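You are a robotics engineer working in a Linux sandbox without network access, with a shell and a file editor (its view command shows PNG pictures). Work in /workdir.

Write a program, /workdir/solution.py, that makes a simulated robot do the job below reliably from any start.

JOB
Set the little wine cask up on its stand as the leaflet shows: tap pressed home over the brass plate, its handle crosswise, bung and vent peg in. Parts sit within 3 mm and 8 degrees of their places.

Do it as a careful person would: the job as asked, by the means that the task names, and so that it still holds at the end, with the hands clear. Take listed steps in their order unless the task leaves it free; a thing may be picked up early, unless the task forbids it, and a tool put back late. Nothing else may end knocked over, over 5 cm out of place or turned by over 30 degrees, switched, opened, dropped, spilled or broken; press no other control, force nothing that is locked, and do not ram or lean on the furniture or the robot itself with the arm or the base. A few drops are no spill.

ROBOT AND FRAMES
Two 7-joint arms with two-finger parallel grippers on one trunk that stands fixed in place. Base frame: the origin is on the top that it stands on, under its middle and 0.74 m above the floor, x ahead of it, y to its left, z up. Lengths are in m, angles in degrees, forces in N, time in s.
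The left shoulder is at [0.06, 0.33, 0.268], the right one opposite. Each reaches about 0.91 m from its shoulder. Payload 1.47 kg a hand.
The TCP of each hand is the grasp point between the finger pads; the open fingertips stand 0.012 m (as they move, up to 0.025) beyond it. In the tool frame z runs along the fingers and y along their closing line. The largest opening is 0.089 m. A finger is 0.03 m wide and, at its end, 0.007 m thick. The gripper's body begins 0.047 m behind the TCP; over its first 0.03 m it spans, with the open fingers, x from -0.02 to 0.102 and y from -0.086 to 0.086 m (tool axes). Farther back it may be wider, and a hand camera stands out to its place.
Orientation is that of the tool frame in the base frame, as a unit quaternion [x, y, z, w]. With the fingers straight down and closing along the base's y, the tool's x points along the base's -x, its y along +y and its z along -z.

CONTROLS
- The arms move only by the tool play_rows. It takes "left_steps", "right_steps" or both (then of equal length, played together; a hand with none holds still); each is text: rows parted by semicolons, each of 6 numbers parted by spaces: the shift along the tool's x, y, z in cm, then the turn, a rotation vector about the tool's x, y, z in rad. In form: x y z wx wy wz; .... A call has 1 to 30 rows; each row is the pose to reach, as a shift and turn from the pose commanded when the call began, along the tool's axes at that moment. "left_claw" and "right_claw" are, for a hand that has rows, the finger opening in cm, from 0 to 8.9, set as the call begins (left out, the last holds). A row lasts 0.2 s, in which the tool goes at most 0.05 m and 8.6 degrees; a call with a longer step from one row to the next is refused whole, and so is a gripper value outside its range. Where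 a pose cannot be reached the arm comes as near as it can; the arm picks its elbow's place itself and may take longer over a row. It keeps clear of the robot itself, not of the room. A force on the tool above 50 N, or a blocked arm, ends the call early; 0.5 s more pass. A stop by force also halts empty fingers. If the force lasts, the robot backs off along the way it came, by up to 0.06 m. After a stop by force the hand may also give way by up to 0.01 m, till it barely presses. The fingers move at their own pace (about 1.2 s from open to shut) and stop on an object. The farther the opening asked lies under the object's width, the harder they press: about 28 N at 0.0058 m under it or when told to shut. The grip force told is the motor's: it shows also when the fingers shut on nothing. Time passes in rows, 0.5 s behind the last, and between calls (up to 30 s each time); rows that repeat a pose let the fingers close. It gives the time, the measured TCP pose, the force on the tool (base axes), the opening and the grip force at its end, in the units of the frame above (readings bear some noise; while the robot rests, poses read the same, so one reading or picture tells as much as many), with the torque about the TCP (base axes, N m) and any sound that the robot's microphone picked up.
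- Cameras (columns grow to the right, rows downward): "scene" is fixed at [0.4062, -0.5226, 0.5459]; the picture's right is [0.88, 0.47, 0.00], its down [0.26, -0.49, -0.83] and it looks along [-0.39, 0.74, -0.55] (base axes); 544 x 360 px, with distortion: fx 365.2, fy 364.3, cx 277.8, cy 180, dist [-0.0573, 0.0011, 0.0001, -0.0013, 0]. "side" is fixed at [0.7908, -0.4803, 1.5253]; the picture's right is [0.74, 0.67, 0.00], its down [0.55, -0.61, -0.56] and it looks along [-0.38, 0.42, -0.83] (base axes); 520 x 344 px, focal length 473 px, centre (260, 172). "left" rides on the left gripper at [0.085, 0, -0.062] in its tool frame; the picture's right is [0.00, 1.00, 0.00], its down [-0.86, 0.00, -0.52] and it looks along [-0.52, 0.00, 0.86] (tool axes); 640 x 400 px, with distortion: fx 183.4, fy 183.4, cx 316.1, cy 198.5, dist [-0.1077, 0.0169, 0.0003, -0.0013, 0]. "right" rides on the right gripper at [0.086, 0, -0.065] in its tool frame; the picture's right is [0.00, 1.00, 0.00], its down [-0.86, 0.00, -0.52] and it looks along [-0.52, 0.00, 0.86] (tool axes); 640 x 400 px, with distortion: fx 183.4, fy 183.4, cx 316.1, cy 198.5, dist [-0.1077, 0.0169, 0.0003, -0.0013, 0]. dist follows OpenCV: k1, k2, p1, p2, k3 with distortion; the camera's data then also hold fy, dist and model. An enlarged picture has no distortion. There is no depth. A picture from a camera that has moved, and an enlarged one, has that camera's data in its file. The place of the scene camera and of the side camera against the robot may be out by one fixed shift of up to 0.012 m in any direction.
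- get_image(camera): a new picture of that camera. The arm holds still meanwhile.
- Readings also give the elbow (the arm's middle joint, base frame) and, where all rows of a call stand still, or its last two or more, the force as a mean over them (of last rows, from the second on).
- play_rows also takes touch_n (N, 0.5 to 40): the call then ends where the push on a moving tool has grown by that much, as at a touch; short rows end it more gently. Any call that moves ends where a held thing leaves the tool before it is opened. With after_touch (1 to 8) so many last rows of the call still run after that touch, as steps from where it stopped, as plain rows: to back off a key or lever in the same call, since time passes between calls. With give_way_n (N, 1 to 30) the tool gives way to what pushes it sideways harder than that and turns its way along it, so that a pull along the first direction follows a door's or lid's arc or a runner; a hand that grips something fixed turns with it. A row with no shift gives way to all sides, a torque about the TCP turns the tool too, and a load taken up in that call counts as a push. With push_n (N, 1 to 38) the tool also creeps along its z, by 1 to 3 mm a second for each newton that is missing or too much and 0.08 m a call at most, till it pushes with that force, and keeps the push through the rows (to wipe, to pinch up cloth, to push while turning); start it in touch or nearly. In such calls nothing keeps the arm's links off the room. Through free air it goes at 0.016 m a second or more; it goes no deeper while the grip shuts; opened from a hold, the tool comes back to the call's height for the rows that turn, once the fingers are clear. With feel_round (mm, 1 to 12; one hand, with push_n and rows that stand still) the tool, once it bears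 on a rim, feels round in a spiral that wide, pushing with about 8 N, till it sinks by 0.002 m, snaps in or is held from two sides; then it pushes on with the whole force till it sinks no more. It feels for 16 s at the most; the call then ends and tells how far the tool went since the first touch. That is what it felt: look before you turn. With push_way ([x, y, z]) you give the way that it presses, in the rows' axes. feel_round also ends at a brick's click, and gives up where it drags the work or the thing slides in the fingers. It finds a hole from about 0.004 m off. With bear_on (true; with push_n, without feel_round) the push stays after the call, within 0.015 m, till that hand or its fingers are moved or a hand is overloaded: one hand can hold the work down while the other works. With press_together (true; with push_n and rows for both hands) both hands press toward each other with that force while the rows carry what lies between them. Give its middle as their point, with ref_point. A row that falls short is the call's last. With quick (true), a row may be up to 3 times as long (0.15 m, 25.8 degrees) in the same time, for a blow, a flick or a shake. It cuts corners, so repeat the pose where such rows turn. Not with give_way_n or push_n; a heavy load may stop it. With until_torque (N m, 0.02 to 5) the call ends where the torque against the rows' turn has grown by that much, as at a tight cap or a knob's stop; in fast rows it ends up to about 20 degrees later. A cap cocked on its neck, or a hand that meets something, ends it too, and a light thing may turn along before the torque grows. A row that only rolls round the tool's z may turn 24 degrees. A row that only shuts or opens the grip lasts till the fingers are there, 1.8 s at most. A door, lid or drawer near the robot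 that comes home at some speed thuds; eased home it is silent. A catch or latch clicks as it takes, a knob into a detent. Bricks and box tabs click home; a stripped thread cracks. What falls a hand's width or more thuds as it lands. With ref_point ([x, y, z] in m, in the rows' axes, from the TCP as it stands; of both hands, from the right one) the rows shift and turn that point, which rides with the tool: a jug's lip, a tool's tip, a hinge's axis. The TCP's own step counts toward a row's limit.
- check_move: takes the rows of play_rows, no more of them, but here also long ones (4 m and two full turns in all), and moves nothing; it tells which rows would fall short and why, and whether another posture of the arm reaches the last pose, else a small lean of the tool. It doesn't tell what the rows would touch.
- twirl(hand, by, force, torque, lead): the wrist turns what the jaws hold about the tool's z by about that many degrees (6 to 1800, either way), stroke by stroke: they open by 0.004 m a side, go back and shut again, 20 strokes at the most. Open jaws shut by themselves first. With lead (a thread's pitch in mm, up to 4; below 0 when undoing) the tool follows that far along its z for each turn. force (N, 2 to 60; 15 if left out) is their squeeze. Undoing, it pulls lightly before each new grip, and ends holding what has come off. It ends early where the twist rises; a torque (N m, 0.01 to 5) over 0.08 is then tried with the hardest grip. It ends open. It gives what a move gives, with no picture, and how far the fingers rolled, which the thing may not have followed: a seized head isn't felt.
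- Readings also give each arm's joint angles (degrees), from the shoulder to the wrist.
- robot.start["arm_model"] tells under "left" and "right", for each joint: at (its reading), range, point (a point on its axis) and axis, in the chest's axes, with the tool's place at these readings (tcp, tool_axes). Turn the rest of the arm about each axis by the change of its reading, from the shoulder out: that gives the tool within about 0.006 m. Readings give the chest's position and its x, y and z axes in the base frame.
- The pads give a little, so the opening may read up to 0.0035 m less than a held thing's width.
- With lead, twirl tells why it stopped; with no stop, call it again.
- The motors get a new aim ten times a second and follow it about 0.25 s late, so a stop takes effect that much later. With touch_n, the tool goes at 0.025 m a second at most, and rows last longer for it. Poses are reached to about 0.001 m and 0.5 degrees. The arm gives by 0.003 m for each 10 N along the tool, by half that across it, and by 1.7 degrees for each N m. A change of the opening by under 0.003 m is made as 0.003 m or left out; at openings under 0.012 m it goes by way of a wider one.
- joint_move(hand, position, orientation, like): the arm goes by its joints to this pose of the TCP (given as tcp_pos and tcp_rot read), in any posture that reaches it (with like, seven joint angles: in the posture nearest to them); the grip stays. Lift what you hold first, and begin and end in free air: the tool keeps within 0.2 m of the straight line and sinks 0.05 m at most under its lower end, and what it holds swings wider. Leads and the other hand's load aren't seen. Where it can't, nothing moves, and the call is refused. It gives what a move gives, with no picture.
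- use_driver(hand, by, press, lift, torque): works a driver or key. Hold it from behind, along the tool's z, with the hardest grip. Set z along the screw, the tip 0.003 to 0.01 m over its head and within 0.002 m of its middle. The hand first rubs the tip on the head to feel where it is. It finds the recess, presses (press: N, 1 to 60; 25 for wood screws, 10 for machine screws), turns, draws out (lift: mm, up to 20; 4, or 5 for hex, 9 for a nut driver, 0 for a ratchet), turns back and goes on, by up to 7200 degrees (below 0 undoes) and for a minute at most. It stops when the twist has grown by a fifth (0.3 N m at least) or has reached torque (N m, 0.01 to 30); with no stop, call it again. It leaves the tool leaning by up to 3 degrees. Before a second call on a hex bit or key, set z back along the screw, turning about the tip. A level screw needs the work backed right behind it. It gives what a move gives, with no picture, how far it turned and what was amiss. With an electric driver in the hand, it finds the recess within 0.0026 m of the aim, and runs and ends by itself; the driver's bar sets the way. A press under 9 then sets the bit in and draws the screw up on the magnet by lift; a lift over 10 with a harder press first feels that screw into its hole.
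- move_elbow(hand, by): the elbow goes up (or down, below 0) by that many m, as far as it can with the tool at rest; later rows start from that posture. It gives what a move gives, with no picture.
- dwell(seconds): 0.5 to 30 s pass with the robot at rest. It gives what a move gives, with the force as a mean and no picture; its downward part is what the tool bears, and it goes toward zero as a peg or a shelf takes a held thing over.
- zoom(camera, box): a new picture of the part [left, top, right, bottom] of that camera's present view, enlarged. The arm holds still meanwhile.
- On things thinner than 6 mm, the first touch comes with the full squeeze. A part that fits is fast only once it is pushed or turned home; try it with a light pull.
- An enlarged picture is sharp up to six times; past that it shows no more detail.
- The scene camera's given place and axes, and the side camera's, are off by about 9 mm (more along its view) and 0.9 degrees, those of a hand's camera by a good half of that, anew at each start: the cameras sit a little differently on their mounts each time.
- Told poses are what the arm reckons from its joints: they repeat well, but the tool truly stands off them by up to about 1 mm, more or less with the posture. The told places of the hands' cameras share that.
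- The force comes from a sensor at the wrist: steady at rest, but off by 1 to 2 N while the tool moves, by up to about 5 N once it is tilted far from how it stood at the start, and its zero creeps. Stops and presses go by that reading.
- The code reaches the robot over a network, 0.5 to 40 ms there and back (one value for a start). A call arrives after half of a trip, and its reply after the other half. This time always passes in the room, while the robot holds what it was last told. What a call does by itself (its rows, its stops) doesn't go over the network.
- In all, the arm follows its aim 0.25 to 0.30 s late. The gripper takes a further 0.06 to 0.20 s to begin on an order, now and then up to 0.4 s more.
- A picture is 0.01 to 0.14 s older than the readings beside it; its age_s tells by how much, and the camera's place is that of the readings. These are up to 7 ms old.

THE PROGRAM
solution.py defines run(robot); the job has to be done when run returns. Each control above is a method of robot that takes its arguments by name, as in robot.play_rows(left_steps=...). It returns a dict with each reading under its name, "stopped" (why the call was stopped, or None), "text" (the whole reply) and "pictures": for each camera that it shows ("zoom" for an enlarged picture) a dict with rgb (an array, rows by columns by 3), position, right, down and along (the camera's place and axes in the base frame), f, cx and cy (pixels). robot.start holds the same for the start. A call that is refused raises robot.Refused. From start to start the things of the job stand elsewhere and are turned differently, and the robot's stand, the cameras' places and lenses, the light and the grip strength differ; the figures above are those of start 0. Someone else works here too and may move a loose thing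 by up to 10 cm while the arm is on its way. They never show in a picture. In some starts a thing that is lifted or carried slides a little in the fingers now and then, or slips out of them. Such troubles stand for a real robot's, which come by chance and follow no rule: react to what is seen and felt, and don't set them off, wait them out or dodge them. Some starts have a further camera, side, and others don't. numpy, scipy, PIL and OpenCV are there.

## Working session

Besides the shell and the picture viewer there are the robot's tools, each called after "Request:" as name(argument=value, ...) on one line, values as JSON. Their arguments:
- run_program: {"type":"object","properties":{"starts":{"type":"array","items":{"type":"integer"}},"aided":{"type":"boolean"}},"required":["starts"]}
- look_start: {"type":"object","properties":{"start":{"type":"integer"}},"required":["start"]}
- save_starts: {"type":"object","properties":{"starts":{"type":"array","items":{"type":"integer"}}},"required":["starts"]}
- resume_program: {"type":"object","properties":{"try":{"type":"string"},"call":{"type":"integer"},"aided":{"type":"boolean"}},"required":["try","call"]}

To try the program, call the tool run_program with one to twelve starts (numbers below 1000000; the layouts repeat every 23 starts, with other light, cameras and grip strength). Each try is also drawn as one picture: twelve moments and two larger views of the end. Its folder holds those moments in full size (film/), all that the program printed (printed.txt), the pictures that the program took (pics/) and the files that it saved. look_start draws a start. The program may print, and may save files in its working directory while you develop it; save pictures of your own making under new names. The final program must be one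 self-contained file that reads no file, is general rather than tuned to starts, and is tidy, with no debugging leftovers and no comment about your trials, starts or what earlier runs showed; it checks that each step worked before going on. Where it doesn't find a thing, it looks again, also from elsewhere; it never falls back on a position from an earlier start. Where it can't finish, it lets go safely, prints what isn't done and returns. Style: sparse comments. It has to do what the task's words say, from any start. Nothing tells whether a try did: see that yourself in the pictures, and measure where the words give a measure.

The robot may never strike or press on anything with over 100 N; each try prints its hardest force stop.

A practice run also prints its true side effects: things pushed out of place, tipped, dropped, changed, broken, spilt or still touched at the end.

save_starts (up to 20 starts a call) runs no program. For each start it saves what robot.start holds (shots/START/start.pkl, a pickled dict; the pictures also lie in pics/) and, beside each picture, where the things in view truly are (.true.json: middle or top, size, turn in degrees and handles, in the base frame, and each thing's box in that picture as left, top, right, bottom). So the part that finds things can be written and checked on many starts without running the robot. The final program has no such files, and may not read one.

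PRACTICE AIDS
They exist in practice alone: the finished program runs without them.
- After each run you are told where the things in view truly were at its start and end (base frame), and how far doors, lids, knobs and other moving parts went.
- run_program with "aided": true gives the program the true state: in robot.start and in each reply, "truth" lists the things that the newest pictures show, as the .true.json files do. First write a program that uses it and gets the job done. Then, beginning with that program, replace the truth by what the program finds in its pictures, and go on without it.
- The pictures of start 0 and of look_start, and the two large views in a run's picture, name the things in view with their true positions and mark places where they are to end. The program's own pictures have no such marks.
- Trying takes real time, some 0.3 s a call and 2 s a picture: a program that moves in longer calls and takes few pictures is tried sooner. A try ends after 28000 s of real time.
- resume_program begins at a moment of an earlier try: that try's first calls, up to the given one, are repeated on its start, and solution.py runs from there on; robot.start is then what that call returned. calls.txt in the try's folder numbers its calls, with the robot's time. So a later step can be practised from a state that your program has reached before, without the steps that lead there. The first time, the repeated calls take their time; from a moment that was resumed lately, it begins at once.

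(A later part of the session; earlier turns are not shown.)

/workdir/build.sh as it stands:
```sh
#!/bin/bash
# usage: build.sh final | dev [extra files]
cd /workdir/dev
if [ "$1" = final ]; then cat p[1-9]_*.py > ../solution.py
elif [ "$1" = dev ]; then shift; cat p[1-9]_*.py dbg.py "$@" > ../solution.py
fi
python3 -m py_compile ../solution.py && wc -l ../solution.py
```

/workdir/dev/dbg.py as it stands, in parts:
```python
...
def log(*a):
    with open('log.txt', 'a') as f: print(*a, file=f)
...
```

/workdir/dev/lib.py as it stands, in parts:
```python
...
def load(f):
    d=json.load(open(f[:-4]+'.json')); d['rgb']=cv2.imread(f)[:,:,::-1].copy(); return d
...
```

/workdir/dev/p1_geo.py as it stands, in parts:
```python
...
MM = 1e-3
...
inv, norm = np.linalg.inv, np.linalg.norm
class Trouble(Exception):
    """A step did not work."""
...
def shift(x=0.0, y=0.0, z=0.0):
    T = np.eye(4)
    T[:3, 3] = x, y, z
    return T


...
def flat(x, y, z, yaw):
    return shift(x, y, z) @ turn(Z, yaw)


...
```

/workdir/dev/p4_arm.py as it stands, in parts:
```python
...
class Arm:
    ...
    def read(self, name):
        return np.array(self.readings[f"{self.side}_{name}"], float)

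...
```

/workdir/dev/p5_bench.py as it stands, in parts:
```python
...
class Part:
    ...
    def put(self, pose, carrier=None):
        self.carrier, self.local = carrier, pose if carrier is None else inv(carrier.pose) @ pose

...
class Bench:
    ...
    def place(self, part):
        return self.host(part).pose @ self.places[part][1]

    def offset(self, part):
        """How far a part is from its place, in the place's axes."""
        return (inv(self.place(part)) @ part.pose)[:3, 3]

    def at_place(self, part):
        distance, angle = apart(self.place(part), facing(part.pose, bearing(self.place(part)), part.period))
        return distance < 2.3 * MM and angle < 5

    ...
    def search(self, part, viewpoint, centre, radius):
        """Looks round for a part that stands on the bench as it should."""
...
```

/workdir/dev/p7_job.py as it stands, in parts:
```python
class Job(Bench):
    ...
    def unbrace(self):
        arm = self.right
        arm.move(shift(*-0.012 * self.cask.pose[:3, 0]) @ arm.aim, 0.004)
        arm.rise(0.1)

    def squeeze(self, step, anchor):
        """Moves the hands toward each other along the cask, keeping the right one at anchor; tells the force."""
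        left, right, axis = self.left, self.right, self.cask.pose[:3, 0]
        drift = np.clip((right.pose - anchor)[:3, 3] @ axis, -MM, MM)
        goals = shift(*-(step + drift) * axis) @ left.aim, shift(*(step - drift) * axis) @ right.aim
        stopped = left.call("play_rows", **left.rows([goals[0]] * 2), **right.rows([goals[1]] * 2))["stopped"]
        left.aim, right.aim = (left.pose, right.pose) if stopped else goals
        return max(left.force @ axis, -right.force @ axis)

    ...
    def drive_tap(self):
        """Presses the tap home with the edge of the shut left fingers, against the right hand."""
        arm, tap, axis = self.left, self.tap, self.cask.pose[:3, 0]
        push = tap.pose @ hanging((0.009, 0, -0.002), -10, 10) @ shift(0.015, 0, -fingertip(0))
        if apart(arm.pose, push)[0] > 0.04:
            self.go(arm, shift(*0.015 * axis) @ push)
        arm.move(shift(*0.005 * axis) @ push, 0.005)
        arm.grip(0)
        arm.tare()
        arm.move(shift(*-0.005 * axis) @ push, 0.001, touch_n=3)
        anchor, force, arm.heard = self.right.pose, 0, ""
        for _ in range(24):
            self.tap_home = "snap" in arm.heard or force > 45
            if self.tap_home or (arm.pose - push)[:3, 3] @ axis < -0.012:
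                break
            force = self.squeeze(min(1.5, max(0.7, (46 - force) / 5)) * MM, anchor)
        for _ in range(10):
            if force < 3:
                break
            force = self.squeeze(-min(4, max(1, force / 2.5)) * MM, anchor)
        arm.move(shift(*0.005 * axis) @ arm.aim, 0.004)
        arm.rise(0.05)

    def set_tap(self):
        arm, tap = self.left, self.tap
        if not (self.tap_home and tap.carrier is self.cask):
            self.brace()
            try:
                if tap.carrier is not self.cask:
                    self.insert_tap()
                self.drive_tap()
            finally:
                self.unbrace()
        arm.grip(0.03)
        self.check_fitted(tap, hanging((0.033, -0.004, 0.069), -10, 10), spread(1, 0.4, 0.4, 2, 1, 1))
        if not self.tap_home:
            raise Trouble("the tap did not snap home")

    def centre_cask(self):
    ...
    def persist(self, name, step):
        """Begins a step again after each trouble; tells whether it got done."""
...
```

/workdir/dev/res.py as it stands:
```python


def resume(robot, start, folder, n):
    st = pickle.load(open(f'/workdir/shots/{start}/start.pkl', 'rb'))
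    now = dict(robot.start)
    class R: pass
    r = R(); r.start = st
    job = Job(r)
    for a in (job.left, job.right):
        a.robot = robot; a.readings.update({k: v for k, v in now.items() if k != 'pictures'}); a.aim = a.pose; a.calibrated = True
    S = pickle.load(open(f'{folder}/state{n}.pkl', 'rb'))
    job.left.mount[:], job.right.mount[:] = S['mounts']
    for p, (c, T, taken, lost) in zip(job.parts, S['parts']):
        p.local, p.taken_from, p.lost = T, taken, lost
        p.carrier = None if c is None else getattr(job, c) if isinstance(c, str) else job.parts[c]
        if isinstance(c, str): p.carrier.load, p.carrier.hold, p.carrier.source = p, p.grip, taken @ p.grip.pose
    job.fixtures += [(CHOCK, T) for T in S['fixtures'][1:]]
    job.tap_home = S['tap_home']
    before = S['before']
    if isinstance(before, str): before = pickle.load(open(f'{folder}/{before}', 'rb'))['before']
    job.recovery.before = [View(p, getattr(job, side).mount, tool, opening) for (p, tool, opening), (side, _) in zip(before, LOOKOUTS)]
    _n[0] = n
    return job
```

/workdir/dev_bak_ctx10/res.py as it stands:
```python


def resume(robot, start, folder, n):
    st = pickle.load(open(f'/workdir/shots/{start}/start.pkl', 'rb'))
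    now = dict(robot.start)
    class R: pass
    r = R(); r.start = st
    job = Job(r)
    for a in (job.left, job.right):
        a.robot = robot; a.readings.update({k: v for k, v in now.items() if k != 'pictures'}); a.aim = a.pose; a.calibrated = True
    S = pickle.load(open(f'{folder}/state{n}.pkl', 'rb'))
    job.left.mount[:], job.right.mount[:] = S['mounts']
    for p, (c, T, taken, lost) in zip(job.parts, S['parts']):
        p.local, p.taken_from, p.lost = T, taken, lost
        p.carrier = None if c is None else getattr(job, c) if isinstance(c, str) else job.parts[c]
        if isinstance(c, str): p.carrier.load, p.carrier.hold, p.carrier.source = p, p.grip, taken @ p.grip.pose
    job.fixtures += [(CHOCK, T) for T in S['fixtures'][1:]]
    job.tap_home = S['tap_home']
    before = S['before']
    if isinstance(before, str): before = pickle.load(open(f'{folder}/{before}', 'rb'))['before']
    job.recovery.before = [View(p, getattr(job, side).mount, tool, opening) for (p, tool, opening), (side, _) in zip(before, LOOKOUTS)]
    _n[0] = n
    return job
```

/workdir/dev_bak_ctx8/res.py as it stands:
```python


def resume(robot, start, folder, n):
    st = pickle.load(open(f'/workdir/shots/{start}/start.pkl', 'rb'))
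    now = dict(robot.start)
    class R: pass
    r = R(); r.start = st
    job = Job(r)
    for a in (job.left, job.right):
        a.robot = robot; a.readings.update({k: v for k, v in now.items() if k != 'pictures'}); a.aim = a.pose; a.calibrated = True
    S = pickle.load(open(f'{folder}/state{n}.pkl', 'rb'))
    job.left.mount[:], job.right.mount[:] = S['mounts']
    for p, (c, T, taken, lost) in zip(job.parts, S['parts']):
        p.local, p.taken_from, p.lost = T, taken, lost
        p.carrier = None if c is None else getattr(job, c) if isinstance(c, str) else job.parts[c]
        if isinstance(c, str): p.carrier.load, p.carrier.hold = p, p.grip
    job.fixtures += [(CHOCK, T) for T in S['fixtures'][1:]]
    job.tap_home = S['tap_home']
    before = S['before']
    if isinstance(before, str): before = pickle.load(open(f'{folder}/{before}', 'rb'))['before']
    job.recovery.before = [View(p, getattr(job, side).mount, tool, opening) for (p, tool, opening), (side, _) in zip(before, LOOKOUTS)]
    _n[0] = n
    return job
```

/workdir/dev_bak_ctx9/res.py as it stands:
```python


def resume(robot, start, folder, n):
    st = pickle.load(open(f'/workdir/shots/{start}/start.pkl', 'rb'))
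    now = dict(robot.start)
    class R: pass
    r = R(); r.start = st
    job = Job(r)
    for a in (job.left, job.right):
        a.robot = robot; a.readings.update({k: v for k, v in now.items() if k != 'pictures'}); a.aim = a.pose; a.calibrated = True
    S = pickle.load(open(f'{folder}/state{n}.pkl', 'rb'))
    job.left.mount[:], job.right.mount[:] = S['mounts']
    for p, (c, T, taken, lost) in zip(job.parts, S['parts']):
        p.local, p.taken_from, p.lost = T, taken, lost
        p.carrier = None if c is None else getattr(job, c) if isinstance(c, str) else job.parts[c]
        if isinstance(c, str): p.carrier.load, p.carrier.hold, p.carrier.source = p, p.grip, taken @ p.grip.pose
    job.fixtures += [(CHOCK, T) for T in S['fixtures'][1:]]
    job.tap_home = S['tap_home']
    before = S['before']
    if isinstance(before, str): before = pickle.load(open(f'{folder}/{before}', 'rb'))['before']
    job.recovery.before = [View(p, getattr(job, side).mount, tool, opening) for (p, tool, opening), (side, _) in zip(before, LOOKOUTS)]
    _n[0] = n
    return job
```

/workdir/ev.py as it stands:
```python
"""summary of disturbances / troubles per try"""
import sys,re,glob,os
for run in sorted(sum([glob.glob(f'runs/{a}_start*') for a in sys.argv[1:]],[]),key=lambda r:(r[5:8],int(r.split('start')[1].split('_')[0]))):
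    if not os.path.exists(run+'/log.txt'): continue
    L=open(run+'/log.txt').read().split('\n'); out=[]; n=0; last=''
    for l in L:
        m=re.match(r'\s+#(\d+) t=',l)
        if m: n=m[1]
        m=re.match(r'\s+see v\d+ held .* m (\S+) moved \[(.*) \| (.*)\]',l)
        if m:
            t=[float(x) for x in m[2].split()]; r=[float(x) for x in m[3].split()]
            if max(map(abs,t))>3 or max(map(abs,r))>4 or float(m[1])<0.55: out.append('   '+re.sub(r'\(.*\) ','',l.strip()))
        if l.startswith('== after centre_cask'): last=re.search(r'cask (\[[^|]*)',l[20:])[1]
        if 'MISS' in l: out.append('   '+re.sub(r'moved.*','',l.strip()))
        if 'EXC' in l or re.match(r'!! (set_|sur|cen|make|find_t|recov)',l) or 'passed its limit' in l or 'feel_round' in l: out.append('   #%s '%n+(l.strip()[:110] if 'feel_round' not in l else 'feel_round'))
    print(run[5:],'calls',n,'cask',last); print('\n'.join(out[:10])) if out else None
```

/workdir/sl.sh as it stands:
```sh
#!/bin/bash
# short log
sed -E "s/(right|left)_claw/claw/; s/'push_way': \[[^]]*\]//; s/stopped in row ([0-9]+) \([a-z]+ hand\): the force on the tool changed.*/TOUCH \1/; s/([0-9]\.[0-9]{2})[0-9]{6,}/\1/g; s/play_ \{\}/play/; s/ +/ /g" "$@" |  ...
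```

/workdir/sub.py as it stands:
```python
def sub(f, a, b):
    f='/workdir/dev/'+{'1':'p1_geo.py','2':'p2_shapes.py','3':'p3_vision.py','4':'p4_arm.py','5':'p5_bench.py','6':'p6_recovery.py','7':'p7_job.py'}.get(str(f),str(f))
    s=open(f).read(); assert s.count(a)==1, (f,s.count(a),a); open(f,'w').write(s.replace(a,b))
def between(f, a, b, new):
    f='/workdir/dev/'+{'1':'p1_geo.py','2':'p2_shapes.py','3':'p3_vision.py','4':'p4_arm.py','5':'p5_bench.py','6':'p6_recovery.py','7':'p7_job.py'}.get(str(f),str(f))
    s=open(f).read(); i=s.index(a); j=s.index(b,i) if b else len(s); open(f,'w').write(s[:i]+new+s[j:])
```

```bash
cd /workdir; python3 - <<'E'
import sys; sys.path.insert(0,'/workdir')
from sub import *
sub(7,'''        goals = shift(*-(step + drift) * axis) @ left.aim, shift(*(step - drift) * axis) @ right.aim
''','''        # Bearing down on the tap's end would jam it in its hole.
        lift = np.clip((left.force[2] + 0.04 * left.force @ axis) / 5, -0.5, 1) * MM
        goals = shift(*lift * Z - (step + drift) * axis) @ left.aim, shift(*(step - drift) * axis) @ right.aim
''')
sub(7,'''            self.tap_home = "snap" in arm.heard or force > 45
            if self.tap_home or (arm.pose - push)[:3, 3] @ axis < -0.012:
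                break
            force = self.squeeze(min(1.5, max(0.7, (46 - force) / 5)) * MM, anchor)
''','''            force = self.squeeze(min(1.5, max(0.7, (46 - force) / 5)) * MM, anchor)
            self.tap_home = "snap" in arm.heard
            if self.tap_home or force > 45 or (arm.pose - push)[:3, 3] @ axis < -0.012:
                break
''')
sub(7,'''        if not self.tap_home:
            raise Trouble("the tap did not snap home")
''','''        if not self.tap_home and norm(self.offset(tap)) > 1.2 * MM:
            raise Trouble("the tap did not snap home")
''')
E
cat > dev/e23.py <<'E'


# experiment: drive the tap from a resumed moment
import json
def run(robot):
    mode = json.load(open('/workdir/dev/which.json'))['mode']
    job = resume(robot, 8, '/workdir/runs/039_start8', 473 if mode == 'first' else 547)
    if mode == 'first':
        job.cask.put(flat(.2023, .0806, .1031, 106.19), job.base)
        job.tap.put(job.place(job.tap) @ shift(0.0018), job.cask)
        job.drive_tap(); job.unbrace()
    else:
        job.tap_home = False
    print(job.persist('tap', job.set_tap), job.tap_home)
E
echo '{"mode":"first"}' > dev/which.json; ./build.sh dev res.py e23.py; sed -n '500,510p' runs/039_start8/calls.txt | cut -c1-200
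```

```text
2086 ../solution.py
500 1004.0 s joint_move
501 1005.7 s play_rows
502 1005.7 s zoom
503 1011.9 s play_rows
504 1015.9 s play_rows
505 1017.3 s play_rows
506 1018.8 s play_rows
507 1020.4 s play_rows
508 1022.6 s play_rows
509 1023.6 s play_rows
510 1024.5 s play_rows
```

Request:
resume_program(try="039_start8", call=505, aided=true)

```text
start 8: the program ran to its end; ended at 1042 s after 22 calls; force stops 0; side effects: none; picture: runs/040_start8/film.png
truly, at the start (base frame, m): cask stand base middle [0.184, 0.103, 0.01], turned 110.0 degrees; cask saddle middle [0.16, -0.12, 0.034], turned 90.0 degrees; cask saddle middle [0.09, -0.12, 0.034], turned 90.0 degrees; notched rail middle [0.224, -0.117, 0.01], turned 63.0 degrees; little wine cask middle [0.01, 0.15, 0.07], turned -180.0 degrees; tap handle middle [0.175, 0.42, 0.02], turned -180.0 degrees; wooden bung middle [0.175, 0.475, 0.018], turned 90.0 degrees; vent peg middle [0.175, 0.525, 0.019], turned 90.0 degrees; brass tap middle [0.175, 0.345, 0.022], turned -180.0 degrees
truly, at the end (base frame, m): cask stand base middle [0.195, 0.104, 0.01], turned 106.0 degrees; cask saddle middle [0.191, 0.118, 0.039], turned 16.0 degrees; cask saddle middle [0.213, 0.041, 0.039], turned -163.0 degrees; notched rail middle [0.203, 0.08, 0.037], turned 106.0 degrees; little wine cask middle [0.202, 0.08, 0.116], turned -164.0 degrees; tap handle middle [0.175, 0.42, 0.02], turned -180.0 degrees; wooden bung middle [0.175, 0.475, 0.018], turned 90.0 degrees; vent peg middle [0.175, 0.525, 0.019], turned 90.0 degrees; brass tap middle [0.182, 0.153, 0.075], turned -164.0 degrees; leaflet middle [-0.225, 0.099, 0.133], turned 96.0 degrees
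True True
```

```bash
cd /workdir; ./sl.sh runs/040_start8/log.txt | cut -c1-170; echo '{"mode":"again"}' > dev/which.json
```

```text
>> drive_tap #473
 #474 t=1018.9 l play (168.3 206.9 102.2 | yaw 95.92 tilt 169.99) F [-0.3 -0.1 0. ] M [ 0.02 -0.02 0.02] op 26.0/0N 
 #475 t=1020.4 l play_ {'claw': 0} (169.0 206.4 103.0 | yaw 95.92 tilt 170.16) F [-0.1 -0.2 0. ] M [ 0.01 -0.01 0.02] op 0.0/22N 
 #476 t=1022.8 l play_ {'touch_n': 3} (170.7 201.3 102.7 | yaw 95.92 tilt 170.16) F [-0.2 1.1 0.3] M [0.01 0. 0.02] op 0.0/22N TOUCH 9
 #477 t=1023.8 l play (170.5 200.9 103.1 | yaw 96.00 tilt 170.32) F [-0.9 3.7 0.6] M [0.09 0. 0.03] op 0.0/22N 
 #478 t=1024.7 l play (170.2 200.9 102.6 | yaw 96.00 tilt 170.57) F [-1.5 6.6 1.1] M [0.12 0.03 0.03] op 0.0/22N 
 #479 t=1025.7 l play (170.5 200.8 102.4 | yaw 96.02 tilt 170.90) F [-2.2 9.2 1. ] M [0.16 0.05 0.02] op 0.0/23N 
 #480 t=1026.6 l play (170.0 200.4 101.9 | yaw 96.02 tilt 171.23) F [-2.6 13.3 1.3] M [0.24 0.06 0.05] op 0.0/23N 
 #481 t=1028.2 l play (170.2 199.3 102.2 | yaw 96.02 tilt 171.31) F [-3.4 14.8 1. ] M [0.27 0.01 0.04] op 0.0/22N 
 #482 t=1029.2 l play (170.0 199.2 102.2 | yaw 96.03 tilt 171.64) F [-3.8 17.1 0.8] M [0.36 0.08 0.03] op 0.0/22N 
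 #483 t=1030.1 l play (170.0 199.5 102.0 | yaw 96.11 tilt 171.97) F [-4.6 19.9 1.5] M [0.37 0.07 0.03] op 0.0/22N 
 #484 t=1031.1 l play (170.4 198.0 104.9 | yaw 96.11 tilt 171.81) F [-5.4 23.2 7.6] M [0.33 0.04 0.04] op 0.0/22N 
 HEARD snap
 #485 t=1032.0 l play (170.3 198.4 104.8 | yaw 96.02 tilt 171.31) F [-4.4 14.8 2.7] M [0.24 0.05 0.02] op 0.0/22N 
 #486 t=1033.0 l play (170.7 198.4 105.4 | yaw 95.85 tilt 170.74) F [-2.7 6.8 -0.6] M [0.14 0.06 0. ] op 0.0/22N 
 #487 t=1033.9 l play (171.4 199.5 105.7 | yaw 95.92 tilt 170.16) F [-1. 1.5 -0.8] M [0.07 0.03 0.01] op 0.0/23N stopped in row 2 (right hand): the held thing left the to
 #488 t=1034.9 l play (170.1 203.6 106.0 | yaw 96.00 tilt 170.06) F [-0.2 -0.3 0. ] M [ 0.02 -0.03 0.03] op 0.0/23N 
 #489 t=1036.0 l play (169.7 204.6 155.8 | yaw 96.00 tilt 170.06) F [ 0.2 -0.1 0.5] M [0. 0.01 0.02] op 0.0/23N 
 #490 t=1037.4 r play (231.5 -16.5 100.0 | yaw -73.65 tilt 169.78) F [-0.4 0.6 0.3] M [-0.09 -0.05 -0.01] op 63.5/0N 
 #491 t=1039.1 r play (231.0 -16.7 200.4 | yaw -73.74 tilt 169.88) F [-0.7 0.2 0.3] M [-0.04 -0.1 -0.02] op 63.5/0N 
>> set_tap #491
 #492 t=1041.1 l play_ {'claw': 3.0} (169.7 204.7 156.0 | yaw 95.92 tilt 170.16) F [0.2 0.1 0.5] M [-0.02 0.02 0.02] op 30.0/0N 
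 #493 t=1041.9 l play (170.3 205.8 152.2 | yaw 95.92 tilt 169.99) F [ 0.1 -0.3 0.2] M [0.03 0. 0.02] op 30.0/0N 
 see v494 cask head (202.3 79.5 103.8 | yaw 106.20 tilt 0.03) m 0.90 moved [-1.04 0.35 0.66 | 0.00 -0.03 0.01] fit1
 see v495 tap (176.0 172.3 84.0 | yaw 106.29 tilt 0.85) m 0.89 moved [0.47 -0.69 0.19 | 0.85 0.12 0.09] fit2
== after set_tap #495 saddle [0.26 -0.50 -1.09 | 0.19 0.37 -0.20] saddle [0.09 -1.02 -0.69 | -0.12 0.51 -0.30] rail [-0.50 -0.84 -0.45 | -0.07 0.08 0.10] cask [-0.73 0.79
```

Request:
resume_program(try="039_start8", call=547, aided=true)

```text
start 8: the program ran to its end; ended at 1107 s after 33 calls; force stops 0; side effects: none; picture: runs/041_start8/film.png
truly, at the start (base frame, m): cask stand base middle [0.184, 0.103, 0.01], turned 110.0 degrees; cask saddle middle [0.16, -0.12, 0.034], turned 90.0 degrees; cask saddle middle [0.09, -0.12, 0.034], turned 90.0 degrees; notched rail middle [0.224, -0.117, 0.01], turned 63.0 degrees; little wine cask middle [0.01, 0.15, 0.07], turned -180.0 degrees; tap handle middle [0.175, 0.42, 0.02], turned -180.0 degrees; wooden bung middle [0.175, 0.475, 0.018], turned 90.0 degrees; vent peg middle [0.175, 0.525, 0.019], turned 90.0 degrees; brass tap middle [0.175, 0.345, 0.022], turned -180.0 degrees
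truly, at the end (base frame, m): cask stand base middle [0.195, 0.104, 0.01], turned 106.0 degrees; cask saddle middle [0.191, 0.118, 0.039], turned 16.0 degrees; cask saddle middle [0.213, 0.041, 0.039], turned -164.0 degrees; notched rail middle [0.202, 0.08, 0.037], turned 106.0 degrees; little wine cask middle [0.202, 0.08, 0.116], turned -164.0 degrees; tap handle middle [0.175, 0.42, 0.02], turned -180.0 degrees; wooden bung middle [0.175, 0.475, 0.018], turned 90.0 degrees; vent peg middle [0.175, 0.525, 0.019], turned 90.0 degrees; brass tap middle [0.18, 0.153, 0.075], turned -164.0 degrees; leaflet middle [-0.225, 0.099, 0.133], turned 96.0 degrees
True True
```

```bash
cd /workdir; sed -n '/>> drive_tap/,$p' runs/041_start8/log.txt | ./sl.sh | cut -c1-150
```

```text
>> drive_tap #558
 #559 t=1080.7 l joint {} (251.1 416.0 223.0 | yaw 90.23 tilt 167.23) F [ 0. 0.2 -0.2] M [-0.05 0.01 0.02] op 30.0/0N [ 44. -40. -54. 137. 160. -69. -
 #560 t=1082.9 l joint {} (168.9 216.7 196.8 | yaw 95.31 tilt 166.65) F [ 0. -0.1 0.2] M [-0.01 0.01 0.02] op 30.0/0N [ 82. -50. -27. 156. 164. -59. -
 #561 t=1084.4 l play (168.5 217.6 99.7 | yaw 95.32 tilt 166.73) F [0. 0. 0.1] M [-0.01 -0.01 0.03] op 30.0/0N 
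 #562 t=1085.6 l play (171.6 207.0 100.4 | yaw 95.32 tilt 166.73) F [ 0. -0.2 0.1] M [0.01 0. 0.01] op 30.0/0N 
 #563 t=1086.9 l play_ {'claw': 0} (171.4 207.5 100.2 | yaw 95.32 tilt 166.73) F [ 0.1 -0.4 0.2] M [0.03 0.02 0.02] op 0.0/23N 
 #564 t=1089.0 l play_ {'touch_n': 3} (172.9 202.4 99.5 | yaw 95.31 tilt 166.82) F [-0.2 0.8 -0.1] M [0.03 0. 0.01] op 0.0/22N TOUCH 8
 #565 t=1090.0 l play (172.8 202.6 100.3 | yaw 95.31 tilt 166.89) F [-0.6 3.4 0.2] M [0.06 0.03 0.01] op 0.0/22N 
 #566 t=1090.9 l play (172.5 202.1 99.8 | yaw 95.24 tilt 167.21) F [-1.7 6.4 0.5] M [0.14 0.01 0.01] op 0.0/22N 
 #567 t=1091.9 l play (172.6 201.6 99.2 | yaw 95.24 tilt 167.60) F [-2.4 10.5 0.4] M [0.22 0.03 0. ] op 0.0/22N 
 #568 t=1092.8 l play (172.5 201.6 99.1 | yaw 95.15 tilt 167.77) F [-3.3 13. 1. ] M [0.27 0.01 0. ] op 0.0/23N 
 #569 t=1093.8 l play (172.4 201.3 98.9 | yaw 95.16 tilt 168.08) F [-3.7 16.2 0.4] M [0.3 0.05 0. ] op 0.0/22N 
 #570 t=1094.9 l play (172.1 200.6 98.8 | yaw 95.17 tilt 168.38) F [-4.3 19.6 0.7] M [0.37 0.04 0. ] op 0.0/22N 
 #571 t=1096.5 l play (172.8 199.3 101.0 | yaw 95.57 tilt 167.84) F [-4.3 20.2 5.2] M [0.3 0.03 0. ] op 0.0/22N 
 HEARD snap
 #572 t=1098.3 l play (172.5 200.3 101.3 | yaw 95.48 tilt 167.54) F [-0.1 1.6 -0.3] M [0.02 0.01 0.03] op 0.0/22N stopped in row 2 (right hand): the h
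 #573 t=1100.0 l play (171.1 205.1 101.2 | yaw 95.56 tilt 167.53) F [ 0. -0.1 0.1] M [-0.01 -0.01 0.02] op 0.0/23N 
 #574 t=1101.1 l play (171.1 205.0 151.5 | yaw 95.56 tilt 167.53) F [-0.4 0.3 -0.1] M [-0.04 -0.06 0.04] op 0.0/23N 
 #575 t=1102.3 r play (229.3 -16.3 98.6 | yaw -74.04 tilt 170.71) F [-0.8 0.3 0.8] M [-0.06 -0.11 -0.02] op 65.3/0N 
 #576 t=1104.0 r play (229.3 -17.6 198.5 | yaw -74.04 tilt 170.77) F [-0.8 0.5 0.6] M [-0.09 -0.12 -0.02] op 65.3/0N 
 #577 t=1105.6 l play_ {'claw': 3.0} (171.2 205.2 151.3 | yaw 95.48 tilt 167.54) F [-0.2 0. -0.1] M [-0.03 -0.05 0.04] op 30.0/0N 
 #578 t=1106.5 l play (171.0 204.5 152.7 | yaw 95.94 tilt 169.68) F [-0.1 0. 0.1] M [-0.01 -0.04 0.02] op 30.0/0N 
 see v579 cask head (202.0 79.4 103.3 | yaw 106.06 tilt 0.30) m 0.85 moved [0.11 0.71 -0.47 | 0.00 0.03 0.03] fit4
 see v580 tap (175.3 172.3 83.9 | yaw 106.34 tilt 3.15) m 0.91 moved [0.61 0.01 0.27 | 3.40 0.30 0.28] fit5
== after set_tap #580 saddle [0.26 -0.50 -1.09 | 0.19 0.37 -0.20] saddle [0.09 -1.02 -0.69 | -0.12 0.51 -0.30] rail [-0.50 -0.84 -0.45 | -0.07 0.08 0.
```

```bash
cd /workdir; python3 - <<'E'
import re,glob
for d in sorted(glob.glob('runs/0*_start*')):
    try: L=open(d+'/log.txt').read().split('\n')
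    except: continue
    for i,l in enumerate(L):
        if 'EXC' in l and 'left the fingers' in l:
            j=i
            while j>0 and not re.search(r"claw': 0[,}]",L[j]): j-=1
            k=sum('t=' in x for x in L[j+1:i])
            t0=re.search(r't=([\d.]+)',L[j]); tl=[re.search(r't=([\d.]+)',x) for x in L[j:i] if 't=' in x]
            m=re.search(r'(\w+) (\w+) (\([^)]*\)) the ([\w ]+) left',l)
            res=[x for x in L[i:] if 'RESULT' in x][:1]
            try: pr=open(d+'/printed.txt').read()
            except: pr=''
            print(d[5:],m.group(4),m.group(2),re.sub(r' \|.*','',m.group(3)),'calls after grip',k,'dt %.0f'%(float(tl[-1].group(1))-float(t0.group(1))) if t0 and tl else '', 'NOTDONE' if 'Not done' in pr or 'ABORT' in pr else '')
E
```

```text
020_start1 saddle play_rows (159.8 -120.6 130.7 calls after grip 1 dt 2 NOTDONE
021_start3 rail joint_move (283.4 -18.4 135.9 calls after grip 2 dt 4 NOTDONE
022_start17 saddle play_rows (139.8 -119.5 135.1 calls after grip 1 dt 2 NOTDONE
022_start22 cask play_rows (60.2 149.7 221.9 calls after grip 1 dt 2 NOTDONE
025_start31 rail play_rows (229.0 -170.9 52.2 calls after grip 0 dt 0 NOTDONE
025_start31 vent peg joint_move (248.6 134.1 239.8 calls after grip 3 dt 7 NOTDONE
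026_start16 bung play_rows (174.3 476.2 60.6 calls after grip 0 dt 0 
028_start14 tap play_rows (271.7 380.3 43.8 calls after grip 0 dt 0 
029_start14 tap play_rows (192.0 284.0 174.5 calls after grip 1 dt 2 
031_start106 saddle play_rows (160.8 -119.8 131.1 calls after grip 1 dt 2 NOTDONE
031_start107 tap play_rows (175.7 377.4 71.6 calls after grip 0 dt 0 NOTDONE
032_start10 cask play_rows (161.9 168.6 220.6 calls after grip 1 dt 2 NOTDONE
032_start10 tap play_rows (313.4 320.4 45.8 calls after grip 0 dt 0 NOTDONE
032_start10 tap joint_move (312.6 356.6 212.4 calls after grip 3 dt 9 NOTDONE
032_start6 handle joint_move (272.3 435.1 243.3 calls after grip 5 dt 10 NOTDONE
033_start4 rail joint_move (201.5 22.8 129.6 calls after grip 2 dt 4 
033_start6 cask play_rows (59.7 150.3 222.3 calls after grip 1 dt 2 
033_start6 tap joint_move (233.0 258.4 219.2 calls after grip 2 dt 4 
033_start6 tap play_rows (331.4 184.0 45.8 calls after grip 0 dt 0 
034_start1 rail play_rows (241.9 -105.4 52.9 calls after grip 0 dt 0 NOTDONE
035_start12 cask play_rows (59.5 150.0 222.0 calls after grip 1 dt 2 NOTDONE
035_start16 bung joint_move (103.9 584.8 175.0 calls after grip 2 dt 4 
035_start9 vent peg joint_move (294.3 330.0 238.6 calls after grip 2 dt 6 NOTDONE
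037_start134 bung play_rows (224.3 475.9 66.2 calls after grip 1 dt 4 
037_start139 saddle play_rows (160.4 -120.2 121.8 calls after grip 2 dt 5 
038_start162 saddle joint_move (190.8 142.0 134.0 calls after grip 3 dt 8 NOTDONE
039_start14 cask joint_move (161.6 85.2 223.5 calls after grip 3 dt 7 
039_start3 cask play_rows (59.5 150.9 217.9 calls after grip 2 dt 6 NOTDONE
039_start3 vent peg joint_move (270.1 338.5 241.4 calls after grip 3 dt 8 NOTDONE
```

```bash
cd /workdir; python3 - <<'E'
import sys; sys.path.insert(0,'/workdir')
from sub import *
sub(5,"return distance < 2.3 * MM and angle < 5","return distance < 2.3 * MM and angle < 6")
E
rm -rf dev_bak_ctx11; mkdir dev_bak_ctx11; cp dev/p[1-9]_*.py dev/dbg.py dev_bak_ctx11/; ./build.sh dev
```

```text
2049 ../solution.py
```

Request:
run_program(starts=[170,171,172,173,174,175,176,177,178,179,180,181])

```text
start 170: the program ran to its end; ended at 509 s after 388 calls; force stops 0; side effects: none; picture: runs/042_start170/film.png
truly, at the start (base frame, m): cask stand base middle [0.267, 0.157, 0.01], turned 85.0 degrees; cask saddle middle [0.21, -0.12, 0.034], turned 90.0 degrees; cask saddle middle [0.14, -0.12, 0.034], turned 90.0 degrees; notched rail middle [0.293, -0.164, 0.01], turned 63.0 degrees; little wine cask middle [0.06, 0.15, 0.07], turned -180.0 degrees; tap handle middle [0.225, 0.42, 0.02], turned -180.0 degrees; wooden bung middle [0.225, 0.475, 0.018], turned 90.0 degrees; vent peg middle [0.225, 0.525, 0.019], turned 90.0 degrees; brass tap middle [0.225, 0.345, 0.022], turned -180.0 degrees
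truly, at the end (base frame, m): cask stand base middle [0.267, 0.157, 0.01], turned 85.0 degrees; cask saddle middle [0.268, 0.172, 0.039], turned 175.0 degrees; cask saddle middle [0.261, 0.092, 0.039], turned 174.0 degrees; notched rail middle [0.265, 0.132, 0.037], turned 85.0 degrees; little wine cask middle [0.265, 0.131, 0.116], turned 175.0 degrees; tap handle middle [0.274, 0.227, 0.097], turned 174.0 degrees; wooden bung middle [0.265, 0.131, 0.155], turned 84.0 degrees; vent peg middle [0.265, 0.131, 0.169], turned 86.0 degrees; brass tap middle [0.272, 0.207, 0.075], turned 175.0 degrees

start 171: the program ran to its end; ended at 508 s after 370 calls; force stops 0; side effects: none; picture: runs/042_start171/film.png
truly, at the start (base frame, m): cask stand base middle [0.262, 0.164, 0.01], turned 76.0 degrees; cask saddle middle [0.21, -0.12, 0.034], turned 90.0 degrees; cask saddle middle [0.14, -0.12, 0.034], turned 90.0 degrees; notched rail middle [0.277, -0.136, 0.01], turned 77.0 degrees; little wine cask middle [0.06, 0.15, 0.07], turned 180.0 degrees; tap handle middle [0.225, 0.42, 0.02], turned -180.0 degrees; wooden bung middle [0.225, 0.475, 0.018], turned 90.0 degrees; vent peg middle [0.225, 0.525, 0.019], turned 90.0 degrees; brass tap middle [0.225, 0.345, 0.022], turned -180.0 degrees
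truly, at the end (base frame, m): cask stand base middle [0.262, 0.165, 0.01], turned 76.0 degrees; cask saddle middle [0.265, 0.18, 0.039], turned 166.0 degrees; cask saddle middle [0.245, 0.101, 0.039], turned 166.0 degrees; notched rail middle [0.255, 0.14, 0.037], turned 76.0 degrees; little wine cask middle [0.255, 0.14, 0.116], turned 166.0 degrees; tap handle middle [0.279, 0.234, 0.098], turned 166.0 degrees; wooden bung middle [0.256, 0.14, 0.155], turned 76.0 degrees; vent peg middle [0.255, 0.14, 0.168], turned 61.0 degrees; brass tap middle [0.273, 0.214, 0.075], turned 166.0 degrees

start 172: the program ran to its end; ended at 522 s after 379 calls; force stops 0; side effects: none; picture: runs/042_start172/film.png
truly, at the start (base frame, m): cask stand base middle [0.161, 0.104, 0.01], turned 84.0 degrees; cask saddle middle [0.16, -0.12, 0.034], turned 90.0 degrees; cask saddle middle [0.09, -0.12, 0.034], turned 90.0 degrees; notched rail middle [0.263, -0.165, 0.01], turned 107.0 degrees; little wine cask middle [0.01, 0.15, 0.07], turned 180.0 degrees; tap handle middle [0.175, 0.42, 0.02], turned -180.0 degrees; wooden bung middle [0.175, 0.475, 0.018], turned 90.0 degrees; vent peg middle [0.175, 0.525, 0.019], turned 90.0 degrees; brass tap middle [0.175, 0.345, 0.022], turned -180.0 degrees
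truly, at the end (base frame, m): cask stand base middle [0.161, 0.104, 0.01], turned 84.0 degrees; cask saddle middle [0.162, 0.119, 0.039], turned 174.0 degrees; cask saddle middle [0.154, 0.039, 0.039], turned 174.0 degrees; notched rail middle [0.158, 0.079, 0.037], turned 84.0 degrees; little wine cask middle [0.158, 0.079, 0.116], turned 174.0 degrees; tap handle middle [0.168, 0.175, 0.098], turned 174.0 degrees; wooden bung middle [0.158, 0.079, 0.155], turned 84.0 degrees; vent peg middle [0.158, 0.079, 0.169], turned 84.0 degrees; brass tap middle [0.165, 0.155, 0.075], turned 174.0 degrees

start 173: the program ran to its end; ended at 503 s after 369 calls; force stops 0; side effects: none; picture: runs/042_start173/film.png
truly, at the start (base frame, m): cask stand base middle [0.244, 0.121, 0.01], turned 72.0 degrees; cask saddle middle [0.21, -0.12, 0.034], turned 90.0 degrees; cask saddle middle [0.14, -0.12, 0.034], turned 90.0 degrees; notched rail middle [0.288, -0.086, 0.01], turned 96.0 degrees; little wine cask middle [0.06, 0.15, 0.07], turned -180.0 degrees; tap handle middle [0.225, 0.42, 0.02], turned -180.0 degrees; wooden bung middle [0.225, 0.475, 0.018], turned 90.0 degrees; vent peg middle [0.225, 0.525, 0.019], turned 90.0 degrees; brass tap middle [0.225, 0.345, 0.022], turned -180.0 degrees
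truly, at the end (base frame, m): cask stand base middle [0.244, 0.121, 0.01], turned 72.0 degrees; cask saddle middle [0.249, 0.135, 0.039], turned 162.0 degrees; cask saddle middle [0.223, 0.059, 0.039], turned 162.0 degrees; notched rail middle [0.236, 0.097, 0.037], turned 72.0 degrees; little wine cask middle [0.236, 0.096, 0.115], turned 161.0 degrees; tap handle middle [0.266, 0.187, 0.097], turned 162.0 degrees; wooden bung middle [0.236, 0.095, 0.155], turned 71.0 degrees; vent peg middle [0.236, 0.096, 0.168], turned 73.0 degrees; brass tap middle [0.26, 0.168, 0.074], turned 161.0 degrees

start 174: the program ran to its end; ended at 507 s after 367 calls; force stops 0; side effects: none; picture: runs/042_start174/film.png
truly, at the start (base frame, m): cask stand base middle [0.225, 0.113, 0.01], turned 75.0 degrees; cask saddle middle [0.21, -0.12, 0.034], turned 90.0 degrees; cask saddle middle [0.14, -0.12, 0.034], turned 90.0 degrees; notched rail middle [0.255, -0.114, 0.01], turned 104.0 degrees; little wine cask middle [0.06, 0.15, 0.07], turned -180.0 degrees; tap handle middle [0.225, 0.42, 0.02], turned -180.0 degrees; wooden bung middle [0.225, 0.475, 0.018], turned 90.0 degrees; vent peg middle [0.225, 0.525, 0.019], turned 90.0 degrees; brass tap middle [0.225, 0.345, 0.022], turned -180.0 degrees
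truly, at the end (base frame, m): cask stand base middle [0.225, 0.113, 0.01], turned 75.0 degrees; cask saddle middle [0.228, 0.128, 0.039], turned 165.0 degrees; cask saddle middle [0.208, 0.05, 0.039], turned 165.0 degrees; notched rail middle [0.218, 0.089, 0.037], turned 75.0 degrees; little wine cask middle [0.218, 0.089, 0.116], turned 165.0 degrees; tap handle middle [0.243, 0.182, 0.098], turned 165.0 degrees; wooden bung middle [0.218, 0.088, 0.155], turned 75.0 degrees; vent peg middle [0.218, 0.089, 0.168], turned 76.0 degrees; brass tap middle [0.238, 0.162, 0.075], turned 165.0 degrees

start 175: the program ran to its end; ended at 530 s after 384 calls; force stops 0; side effects: none; picture: runs/042_start175/film.png
truly, at the start (base frame, m): cask stand base middle [0.168, 0.109, 0.01], turned 78.0 degrees; cask saddle middle [0.16, -0.12, 0.034], turned 90.0 degrees; cask saddle middle [0.09, -0.12, 0.034], turned 90.0 degrees; notched rail middle [0.242, -0.092, 0.01], turned 110.0 degrees; little wine cask middle [0.01, 0.15, 0.07], turned 180.0 degrees; tap handle middle [0.175, 0.42, 0.02], turned -180.0 degrees; wooden bung middle [0.175, 0.475, 0.018], turned 90.0 degrees; vent peg middle [0.175, 0.525, 0.019], turned 90.0 degrees; brass tap middle [0.175, 0.345, 0.022], turned -180.0 degrees
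truly, at the end (base frame, m): cask stand base middle [0.167, 0.109, 0.01], turned 78.0 degrees; cask saddle middle [0.17, 0.124, 0.039], turned 168.0 degrees; cask saddle middle [0.153, 0.045, 0.039], turned 168.0 degrees; notched rail middle [0.161, 0.085, 0.037], turned 78.0 degrees; little wine cask middle [0.162, 0.085, 0.115], turned 168.0 degrees; tap handle middle [0.183, 0.179, 0.098], turned 168.0 degrees; wooden bung middle [0.162, 0.085, 0.155], turned 78.0 degrees; vent peg middle [0.162, 0.085, 0.168], turned 67.0 degrees; brass tap middle [0.178, 0.16, 0.075], turned 168.0 degrees

start 176: the program ran to its end; ended at 518 s after 375 calls; force stops 0; side effects: none; picture: runs/042_start176/film.png
truly, at the start (base frame, m): cask stand base middle [0.212, 0.127, 0.01], turned 88.0 degrees; cask saddle middle [0.16, -0.12, 0.034], turned 90.0 degrees; cask saddle middle [0.09, -0.12, 0.034], turned 90.0 degrees; notched rail middle [0.29, -0.13, 0.01], turned 95.0 degrees; little wine cask middle [0.01, 0.15, 0.07], turned -180.0 degrees; tap handle middle [0.175, 0.42, 0.02], turned -180.0 degrees; wooden bung middle [0.175, 0.475, 0.018], turned 90.0 degrees; vent peg middle [0.175, 0.525, 0.019], turned 90.0 degrees; brass tap middle [0.175, 0.345, 0.022], turned -180.0 degrees
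truly, at the end (base frame, m): cask stand base middle [0.212, 0.127, 0.01], turned 88.0 degrees; cask saddle middle [0.213, 0.143, 0.039], turned 178.0 degrees; cask saddle middle [0.21, 0.062, 0.039], turned 178.0 degrees; notched rail middle [0.212, 0.102, 0.037], turned 88.0 degrees; little wine cask middle [0.211, 0.102, 0.116], turned 178.0 degrees; tap handle middle [0.215, 0.198, 0.098], turned 178.0 degrees; wooden bung middle [0.211, 0.102, 0.155], turned 88.0 degrees; vent peg middle [0.211, 0.102, 0.168], turned 88.0 degrees; brass tap middle [0.214, 0.178, 0.075], turned 178.0 degrees

start 177: the program ran to its end; ended at 504 s after 376 calls; force stops 0; side effects: none; picture: runs/042_start177/film.png
truly, at the start (base frame, m): cask stand base middle [0.205, 0.171, 0.01], turned 84.0 degrees; cask saddle middle [0.16, -0.12, 0.034], turned 90.0 degrees; cask saddle middle [0.09, -0.12, 0.034], turned 90.0 degrees; notched rail middle [0.245, -0.026, 0.01], turned 114.0 degrees; little wine cask middle [0.01, 0.15, 0.07], turned 180.0 degrees; tap handle middle [0.175, 0.42, 0.02], turned -180.0 degrees; wooden bung middle [0.175, 0.475, 0.018], turned 90.0 degrees; vent peg middle [0.175, 0.525, 0.019], turned 90.0 degrees; brass tap middle [0.175, 0.345, 0.022], turned -180.0 degrees
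truly, at the end (base frame, m): cask stand base middle [0.205, 0.171, 0.01], turned 84.0 degrees; cask saddle middle [0.206, 0.187, 0.039], turned 174.0 degrees; cask saddle middle [0.198, 0.106, 0.039], turned 174.0 degrees; notched rail middle [0.201, 0.147, 0.037], turned 84.0 degrees; little wine cask middle [0.202, 0.146, 0.116], turned 174.0 degrees; tap handle middle [0.212, 0.242, 0.098], turned 175.0 degrees; wooden bung middle [0.202, 0.146, 0.155], turned 84.0 degrees; vent peg middle [0.202, 0.146, 0.168], turned 66.0 degrees; brass tap middle [0.209, 0.222, 0.075], turned 174.0 degrees

start 178: the program ran to its end; ended at 508 s after 375 calls; force stops 0; side effects: none; picture: runs/042_start178/film.png
truly, at the start (base frame, m): cask stand base middle [0.253, 0.151, 0.01], turned 75.0 degrees; cask saddle middle [0.21, -0.12, 0.034], turned 90.0 degrees; cask saddle middle [0.14, -0.12, 0.034], turned 90.0 degrees; notched rail middle [0.306, -0.094, 0.01], turned 108.0 degrees; little wine cask middle [0.06, 0.15, 0.07], turned -180.0 degrees; tap handle middle [0.225, 0.42, 0.02], turned -180.0 degrees; wooden bung middle [0.225, 0.475, 0.018], turned 90.0 degrees; vent peg middle [0.225, 0.525, 0.019], turned 90.0 degrees; brass tap middle [0.225, 0.345, 0.022], turned -180.0 degrees
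truly, at the end (base frame, m): cask stand base middle [0.253, 0.151, 0.01], turned 75.0 degrees; cask saddle middle [0.257, 0.166, 0.039], turned 165.0 degrees; cask saddle middle [0.236, 0.088, 0.039], turned 165.0 degrees; notched rail middle [0.247, 0.127, 0.037], turned 75.0 degrees; little wine cask middle [0.246, 0.126, 0.115], turned 165.0 degrees; tap handle middle [0.271, 0.219, 0.097], turned 165.0 degrees; wooden bung middle [0.246, 0.126, 0.155], turned 75.0 degrees; vent peg middle [0.246, 0.126, 0.168], turned 75.0 degrees; brass tap middle [0.266, 0.2, 0.075], turned 165.0 degrees

start 179: the program ran to its end; ended at 499 s after 374 calls; force stops 0; side effects: none; picture: runs/042_start179/film.png
truly, at the start (base frame, m): cask stand base middle [0.257, 0.161, 0.01], turned 107.0 degrees; cask saddle middle [0.21, -0.12, 0.034], turned 90.0 degrees; cask saddle middle [0.14, -0.12, 0.034], turned 90.0 degrees; notched rail middle [0.328, -0.159, 0.01], turned 86.0 degrees; little wine cask middle [0.06, 0.15, 0.07], turned 180.0 degrees; tap handle middle [0.225, 0.42, 0.02], turned -180.0 degrees; wooden bung middle [0.225, 0.475, 0.018], turned 90.0 degrees; vent peg middle [0.225, 0.525, 0.019], turned 90.0 degrees; brass tap middle [0.225, 0.345, 0.022], turned -180.0 degrees
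truly, at the end (base frame, m): cask stand base middle [0.257, 0.16, 0.01], turned 107.0 degrees; cask saddle middle [0.252, 0.175, 0.039], turned -163.0 degrees; cask saddle middle [0.276, 0.098, 0.039], turned -163.0 degrees; notched rail middle [0.264, 0.137, 0.037], turned 107.0 degrees; little wine cask middle [0.265, 0.135, 0.115], turned -162.0 degrees; tap handle middle [0.236, 0.227, 0.097], turned -163.0 degrees; wooden bung middle [0.265, 0.135, 0.155], turned 108.0 degrees; vent peg middle [0.265, 0.135, 0.168], turned 107.0 degrees; brass tap middle [0.242, 0.207, 0.074], turned -162.0 degrees

start 180: the program ran to its end; ended at 521 s after 380 calls; force stops 0; side effects: none; picture: runs/042_start180/film.png
truly, at the start (base frame, m): cask stand base middle [0.204, 0.174, 0.01], turned 92.0 degrees; cask saddle middle [0.21, -0.12, 0.034], turned 90.0 degrees; cask saddle middle [0.14, -0.12, 0.034], turned 90.0 degrees; notched rail middle [0.271, -0.17, 0.01], turned 85.0 degrees; little wine cask middle [0.06, 0.15, 0.07], turned 180.0 degrees; tap handle middle [0.225, 0.42, 0.02], turned -180.0 degrees; wooden bung middle [0.225, 0.475, 0.018], turned 90.0 degrees; vent peg middle [0.225, 0.525, 0.019], turned 90.0 degrees; brass tap middle [0.225, 0.345, 0.022], turned -180.0 degrees
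truly, at the end (base frame, m): cask stand base middle [0.203, 0.174, 0.01], turned 92.0 degrees; cask saddle middle [0.202, 0.19, 0.039], turned -178.0 degrees; cask saddle middle [0.205, 0.109, 0.039], turned -178.0 degrees; notched rail middle [0.204, 0.149, 0.037], turned 92.0 degrees; little wine cask middle [0.204, 0.149, 0.116], turned -178.0 degrees; tap handle middle [0.2, 0.245, 0.098], turned -178.0 degrees; wooden bung middle [0.205, 0.149, 0.155], turned 92.0 degrees; vent peg middle [0.205, 0.149, 0.169], turned 92.0 degrees; brass tap middle [0.201, 0.225, 0.075], turned -178.0 degrees

start 181: the program ran to its end; ended at 536 s after 392 calls; force stops 0; side effects: none; picture: runs/042_start181/film.png
truly, at the start (base frame, m): cask stand base middle [0.204, 0.129, 0.01], turned 79.0 degrees; cask saddle middle [0.16, -0.12, 0.034], turned 90.0 degrees; cask saddle middle [0.09, -0.12, 0.034], turned 90.0 degrees; notched rail middle [0.241, -0.158, 0.01], turned 80.0 degrees; little wine cask middle [0.01, 0.15, 0.07], turned 180.0 degrees; tap handle middle [0.175, 0.42, 0.02], turned -180.0 degrees; wooden bung middle [0.175, 0.475, 0.018], turned 90.0 degrees; vent peg middle [0.175, 0.525, 0.019], turned 90.0 degrees; brass tap middle [0.175, 0.345, 0.022], turned -180.0 degrees
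truly, at the end (base frame, m): cask stand base middle [0.204, 0.129, 0.01], turned 79.0 degrees; cask saddle middle [0.207, 0.145, 0.039], turned 169.0 degrees; cask saddle middle [0.192, 0.065, 0.039], turned 169.0 degrees; notched rail middle [0.199, 0.105, 0.037], turned 79.0 degrees; little wine cask middle [0.199, 0.104, 0.116], turned 169.0 degrees; tap handle middle [0.218, 0.198, 0.097], turned 169.0 degrees; wooden bung middle [0.2, 0.104, 0.155], turned 79.0 degrees; vent peg middle [0.2, 0.104, 0.169], turned 80.0 degrees; brass tap middle [0.213, 0.179, 0.075], turned 169.0 degrees
```

```bash
cd /workdir; python3 tapstat.py 042; python3 ev.py 042 | cut -c1-200 | tail -30; ./build.sh final; awk 'length>120{print FILENAME": "FNR}' solution.py; python3 -m pyflakes solution.py 2>&1 | head; grep -n "#" solution.py; grep -nE "open\(|pickle|truth|/workdir|imwrite" solution.py
```

```text
042_start170 ins 15.9 touch 4.2 dz -0.1 snap n 9 travel 3.0 Fbefore ax 26 sd -1 z 1 at ax 30 z 2
042_start171 ins 15.5 touch 6.0 dz -0.2 snap n 8 travel 3.6 Fbefore ax 24 sd -1 z 1 at ax 25 z 1
042_start172 ins 14.4 touch 6.6 dz -0.3 snap n 8 travel 4.9 Fbefore ax 23 sd -1 z 1 at ax 23 z 5
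042_start173 ins 15.3 touch 4.4 dz 0.3 snap n 5 travel 2.7 Fbefore ax 15 sd -1 z -0 at ax 17 z 4
042_start174 ins 15.3 touch 5.2 dz 0.4 snap n 5 travel 3.1 Fbefore ax 15 sd -1 z 1 at ax 16 z 3
042_start175 ins 15.0 touch 6.1 dz -0.5 snap n 9 travel 4.5 Fbefore ax 23 sd -0 z -1 at ax 28 z 5
042_start176 ins 13.9 touch 5.8 dz 0.1 snap n 8 travel 3.7 Fbefore ax 23 sd -1 z 0 at ax 26 z 5
042_start177 ins 15.9 touch 4.1 dz -0.3 snap n 5 travel 2.6 Fbefore ax 17 sd -1 z 0 at ax 17 z 4
042_start178 ins 14.2 touch 6.6 dz -0.1 snap n 9 travel 3.0 Fbefore ax 26 sd -2 z 1 at ax 31 z 3
042_start179 ins 16.0 touch 4.6 dz 0.4 snap n 7 travel 3.3 Fbefore ax 18 sd -1 z 0 at ax 22 z 6
042_start180 ins 15.1 touch 4.8 dz 0.7 snap n 8 travel 3.4 Fbefore ax 24 sd -1 z 1 at ax 25 z 3
042_start181 ins 16.0 touch 4.7 dz 0.7 snap n 5 travel 2.9 Fbefore ax 16 sd -1 z 1 at ax 17 z 5
042_start170 calls 388 cask [0.07 -0.10 -0.25 
   see v100 held saddle m 0.92 moved [0.05 0.85 -3.80 | -0.16 -2.42 -0.05] fit51
042_start171 calls 370 cask [-0.58 0.25 -0.42 
042_start172 calls 379 cask [0.08 0.01 0.10 
042_start173 calls 369 cask [-1.39 -0.11 -0.83 
042_start174 calls 367 cask [-0.43 0.45 -0.37 
   MISS v041 rail (368.0 87.9 -0.0 | yaw 89.72 tilt 0.03) m 0.51 
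   MISS v043 rail (368.1 46.7 -0.1 | yaw 89.71 tilt 0.11) m 0.49 
   see v101 held saddle m 0.93 moved [0.87 0.55 -6.14 | -0.09 -2.18 -0.37] fit59
042_start175 calls 384 cask [0.40 0.51 -0.33 
   see v072 held saddle m 0.85 moved [0.62 0.20 -4.92 | 0.10 -3.11 0.02] fit41
   see v292 held bung m 0.86 moved [-0.31 0.21 6.55 | 0.04 0.00 0.00] fit159
042_start176 calls 375 cask [-0.54 0.13 -0.25 
042_start177 calls 376 cask [-0.38 -0.10 0.00 
   see v144 held cask m 0.89 moved [-0.89 -0.85 -5.83 | -0.67 0.18 0.21] fit78
   see v285 held bung m 0.83 moved [0.06 -0.77 5.12 | 0.05 0.14 0.00] fit143
042_start178 calls 375 cask [-0.52 -0.15 -0.35 
042_start179 calls 374 cask [-1.15 -0.01 0.02 
   see v100 held saddle m 0.93 moved [-1.31 -0.55 -12.49 | 0.13 -0.45 0.76] fit53
042_start180 calls 380 cask [-0.21 0.38 -0.26 
042_start181 calls 392 cask [-0.70 0.01 -0.32 
   MISS v042 rail (333.6 45.1 -0.4 | yaw 90.32 tilt 0.10) m 0.47 
   MISS v044 rail (333.2 92.4 -0.0 | yaw 89.77 tilt 0.03) m 0.47 
   see v079 held saddle m 0.95 moved [0.16 -0.46 -3.07 | 0.09 -1.82 0.07] fit48
   see v126 held rail m 0.73 moved [-0.13 0.41 -5.64 | -0.20 -1.22 -0.24] fit70
1927 ../solution.py
python3.13: No module named pyflakes
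1345:                # The ends of the cask look alike from above; it is taken to have turned the shorter way.
1722:        # Bearing down on the tap's end would jam it in its hole.
```

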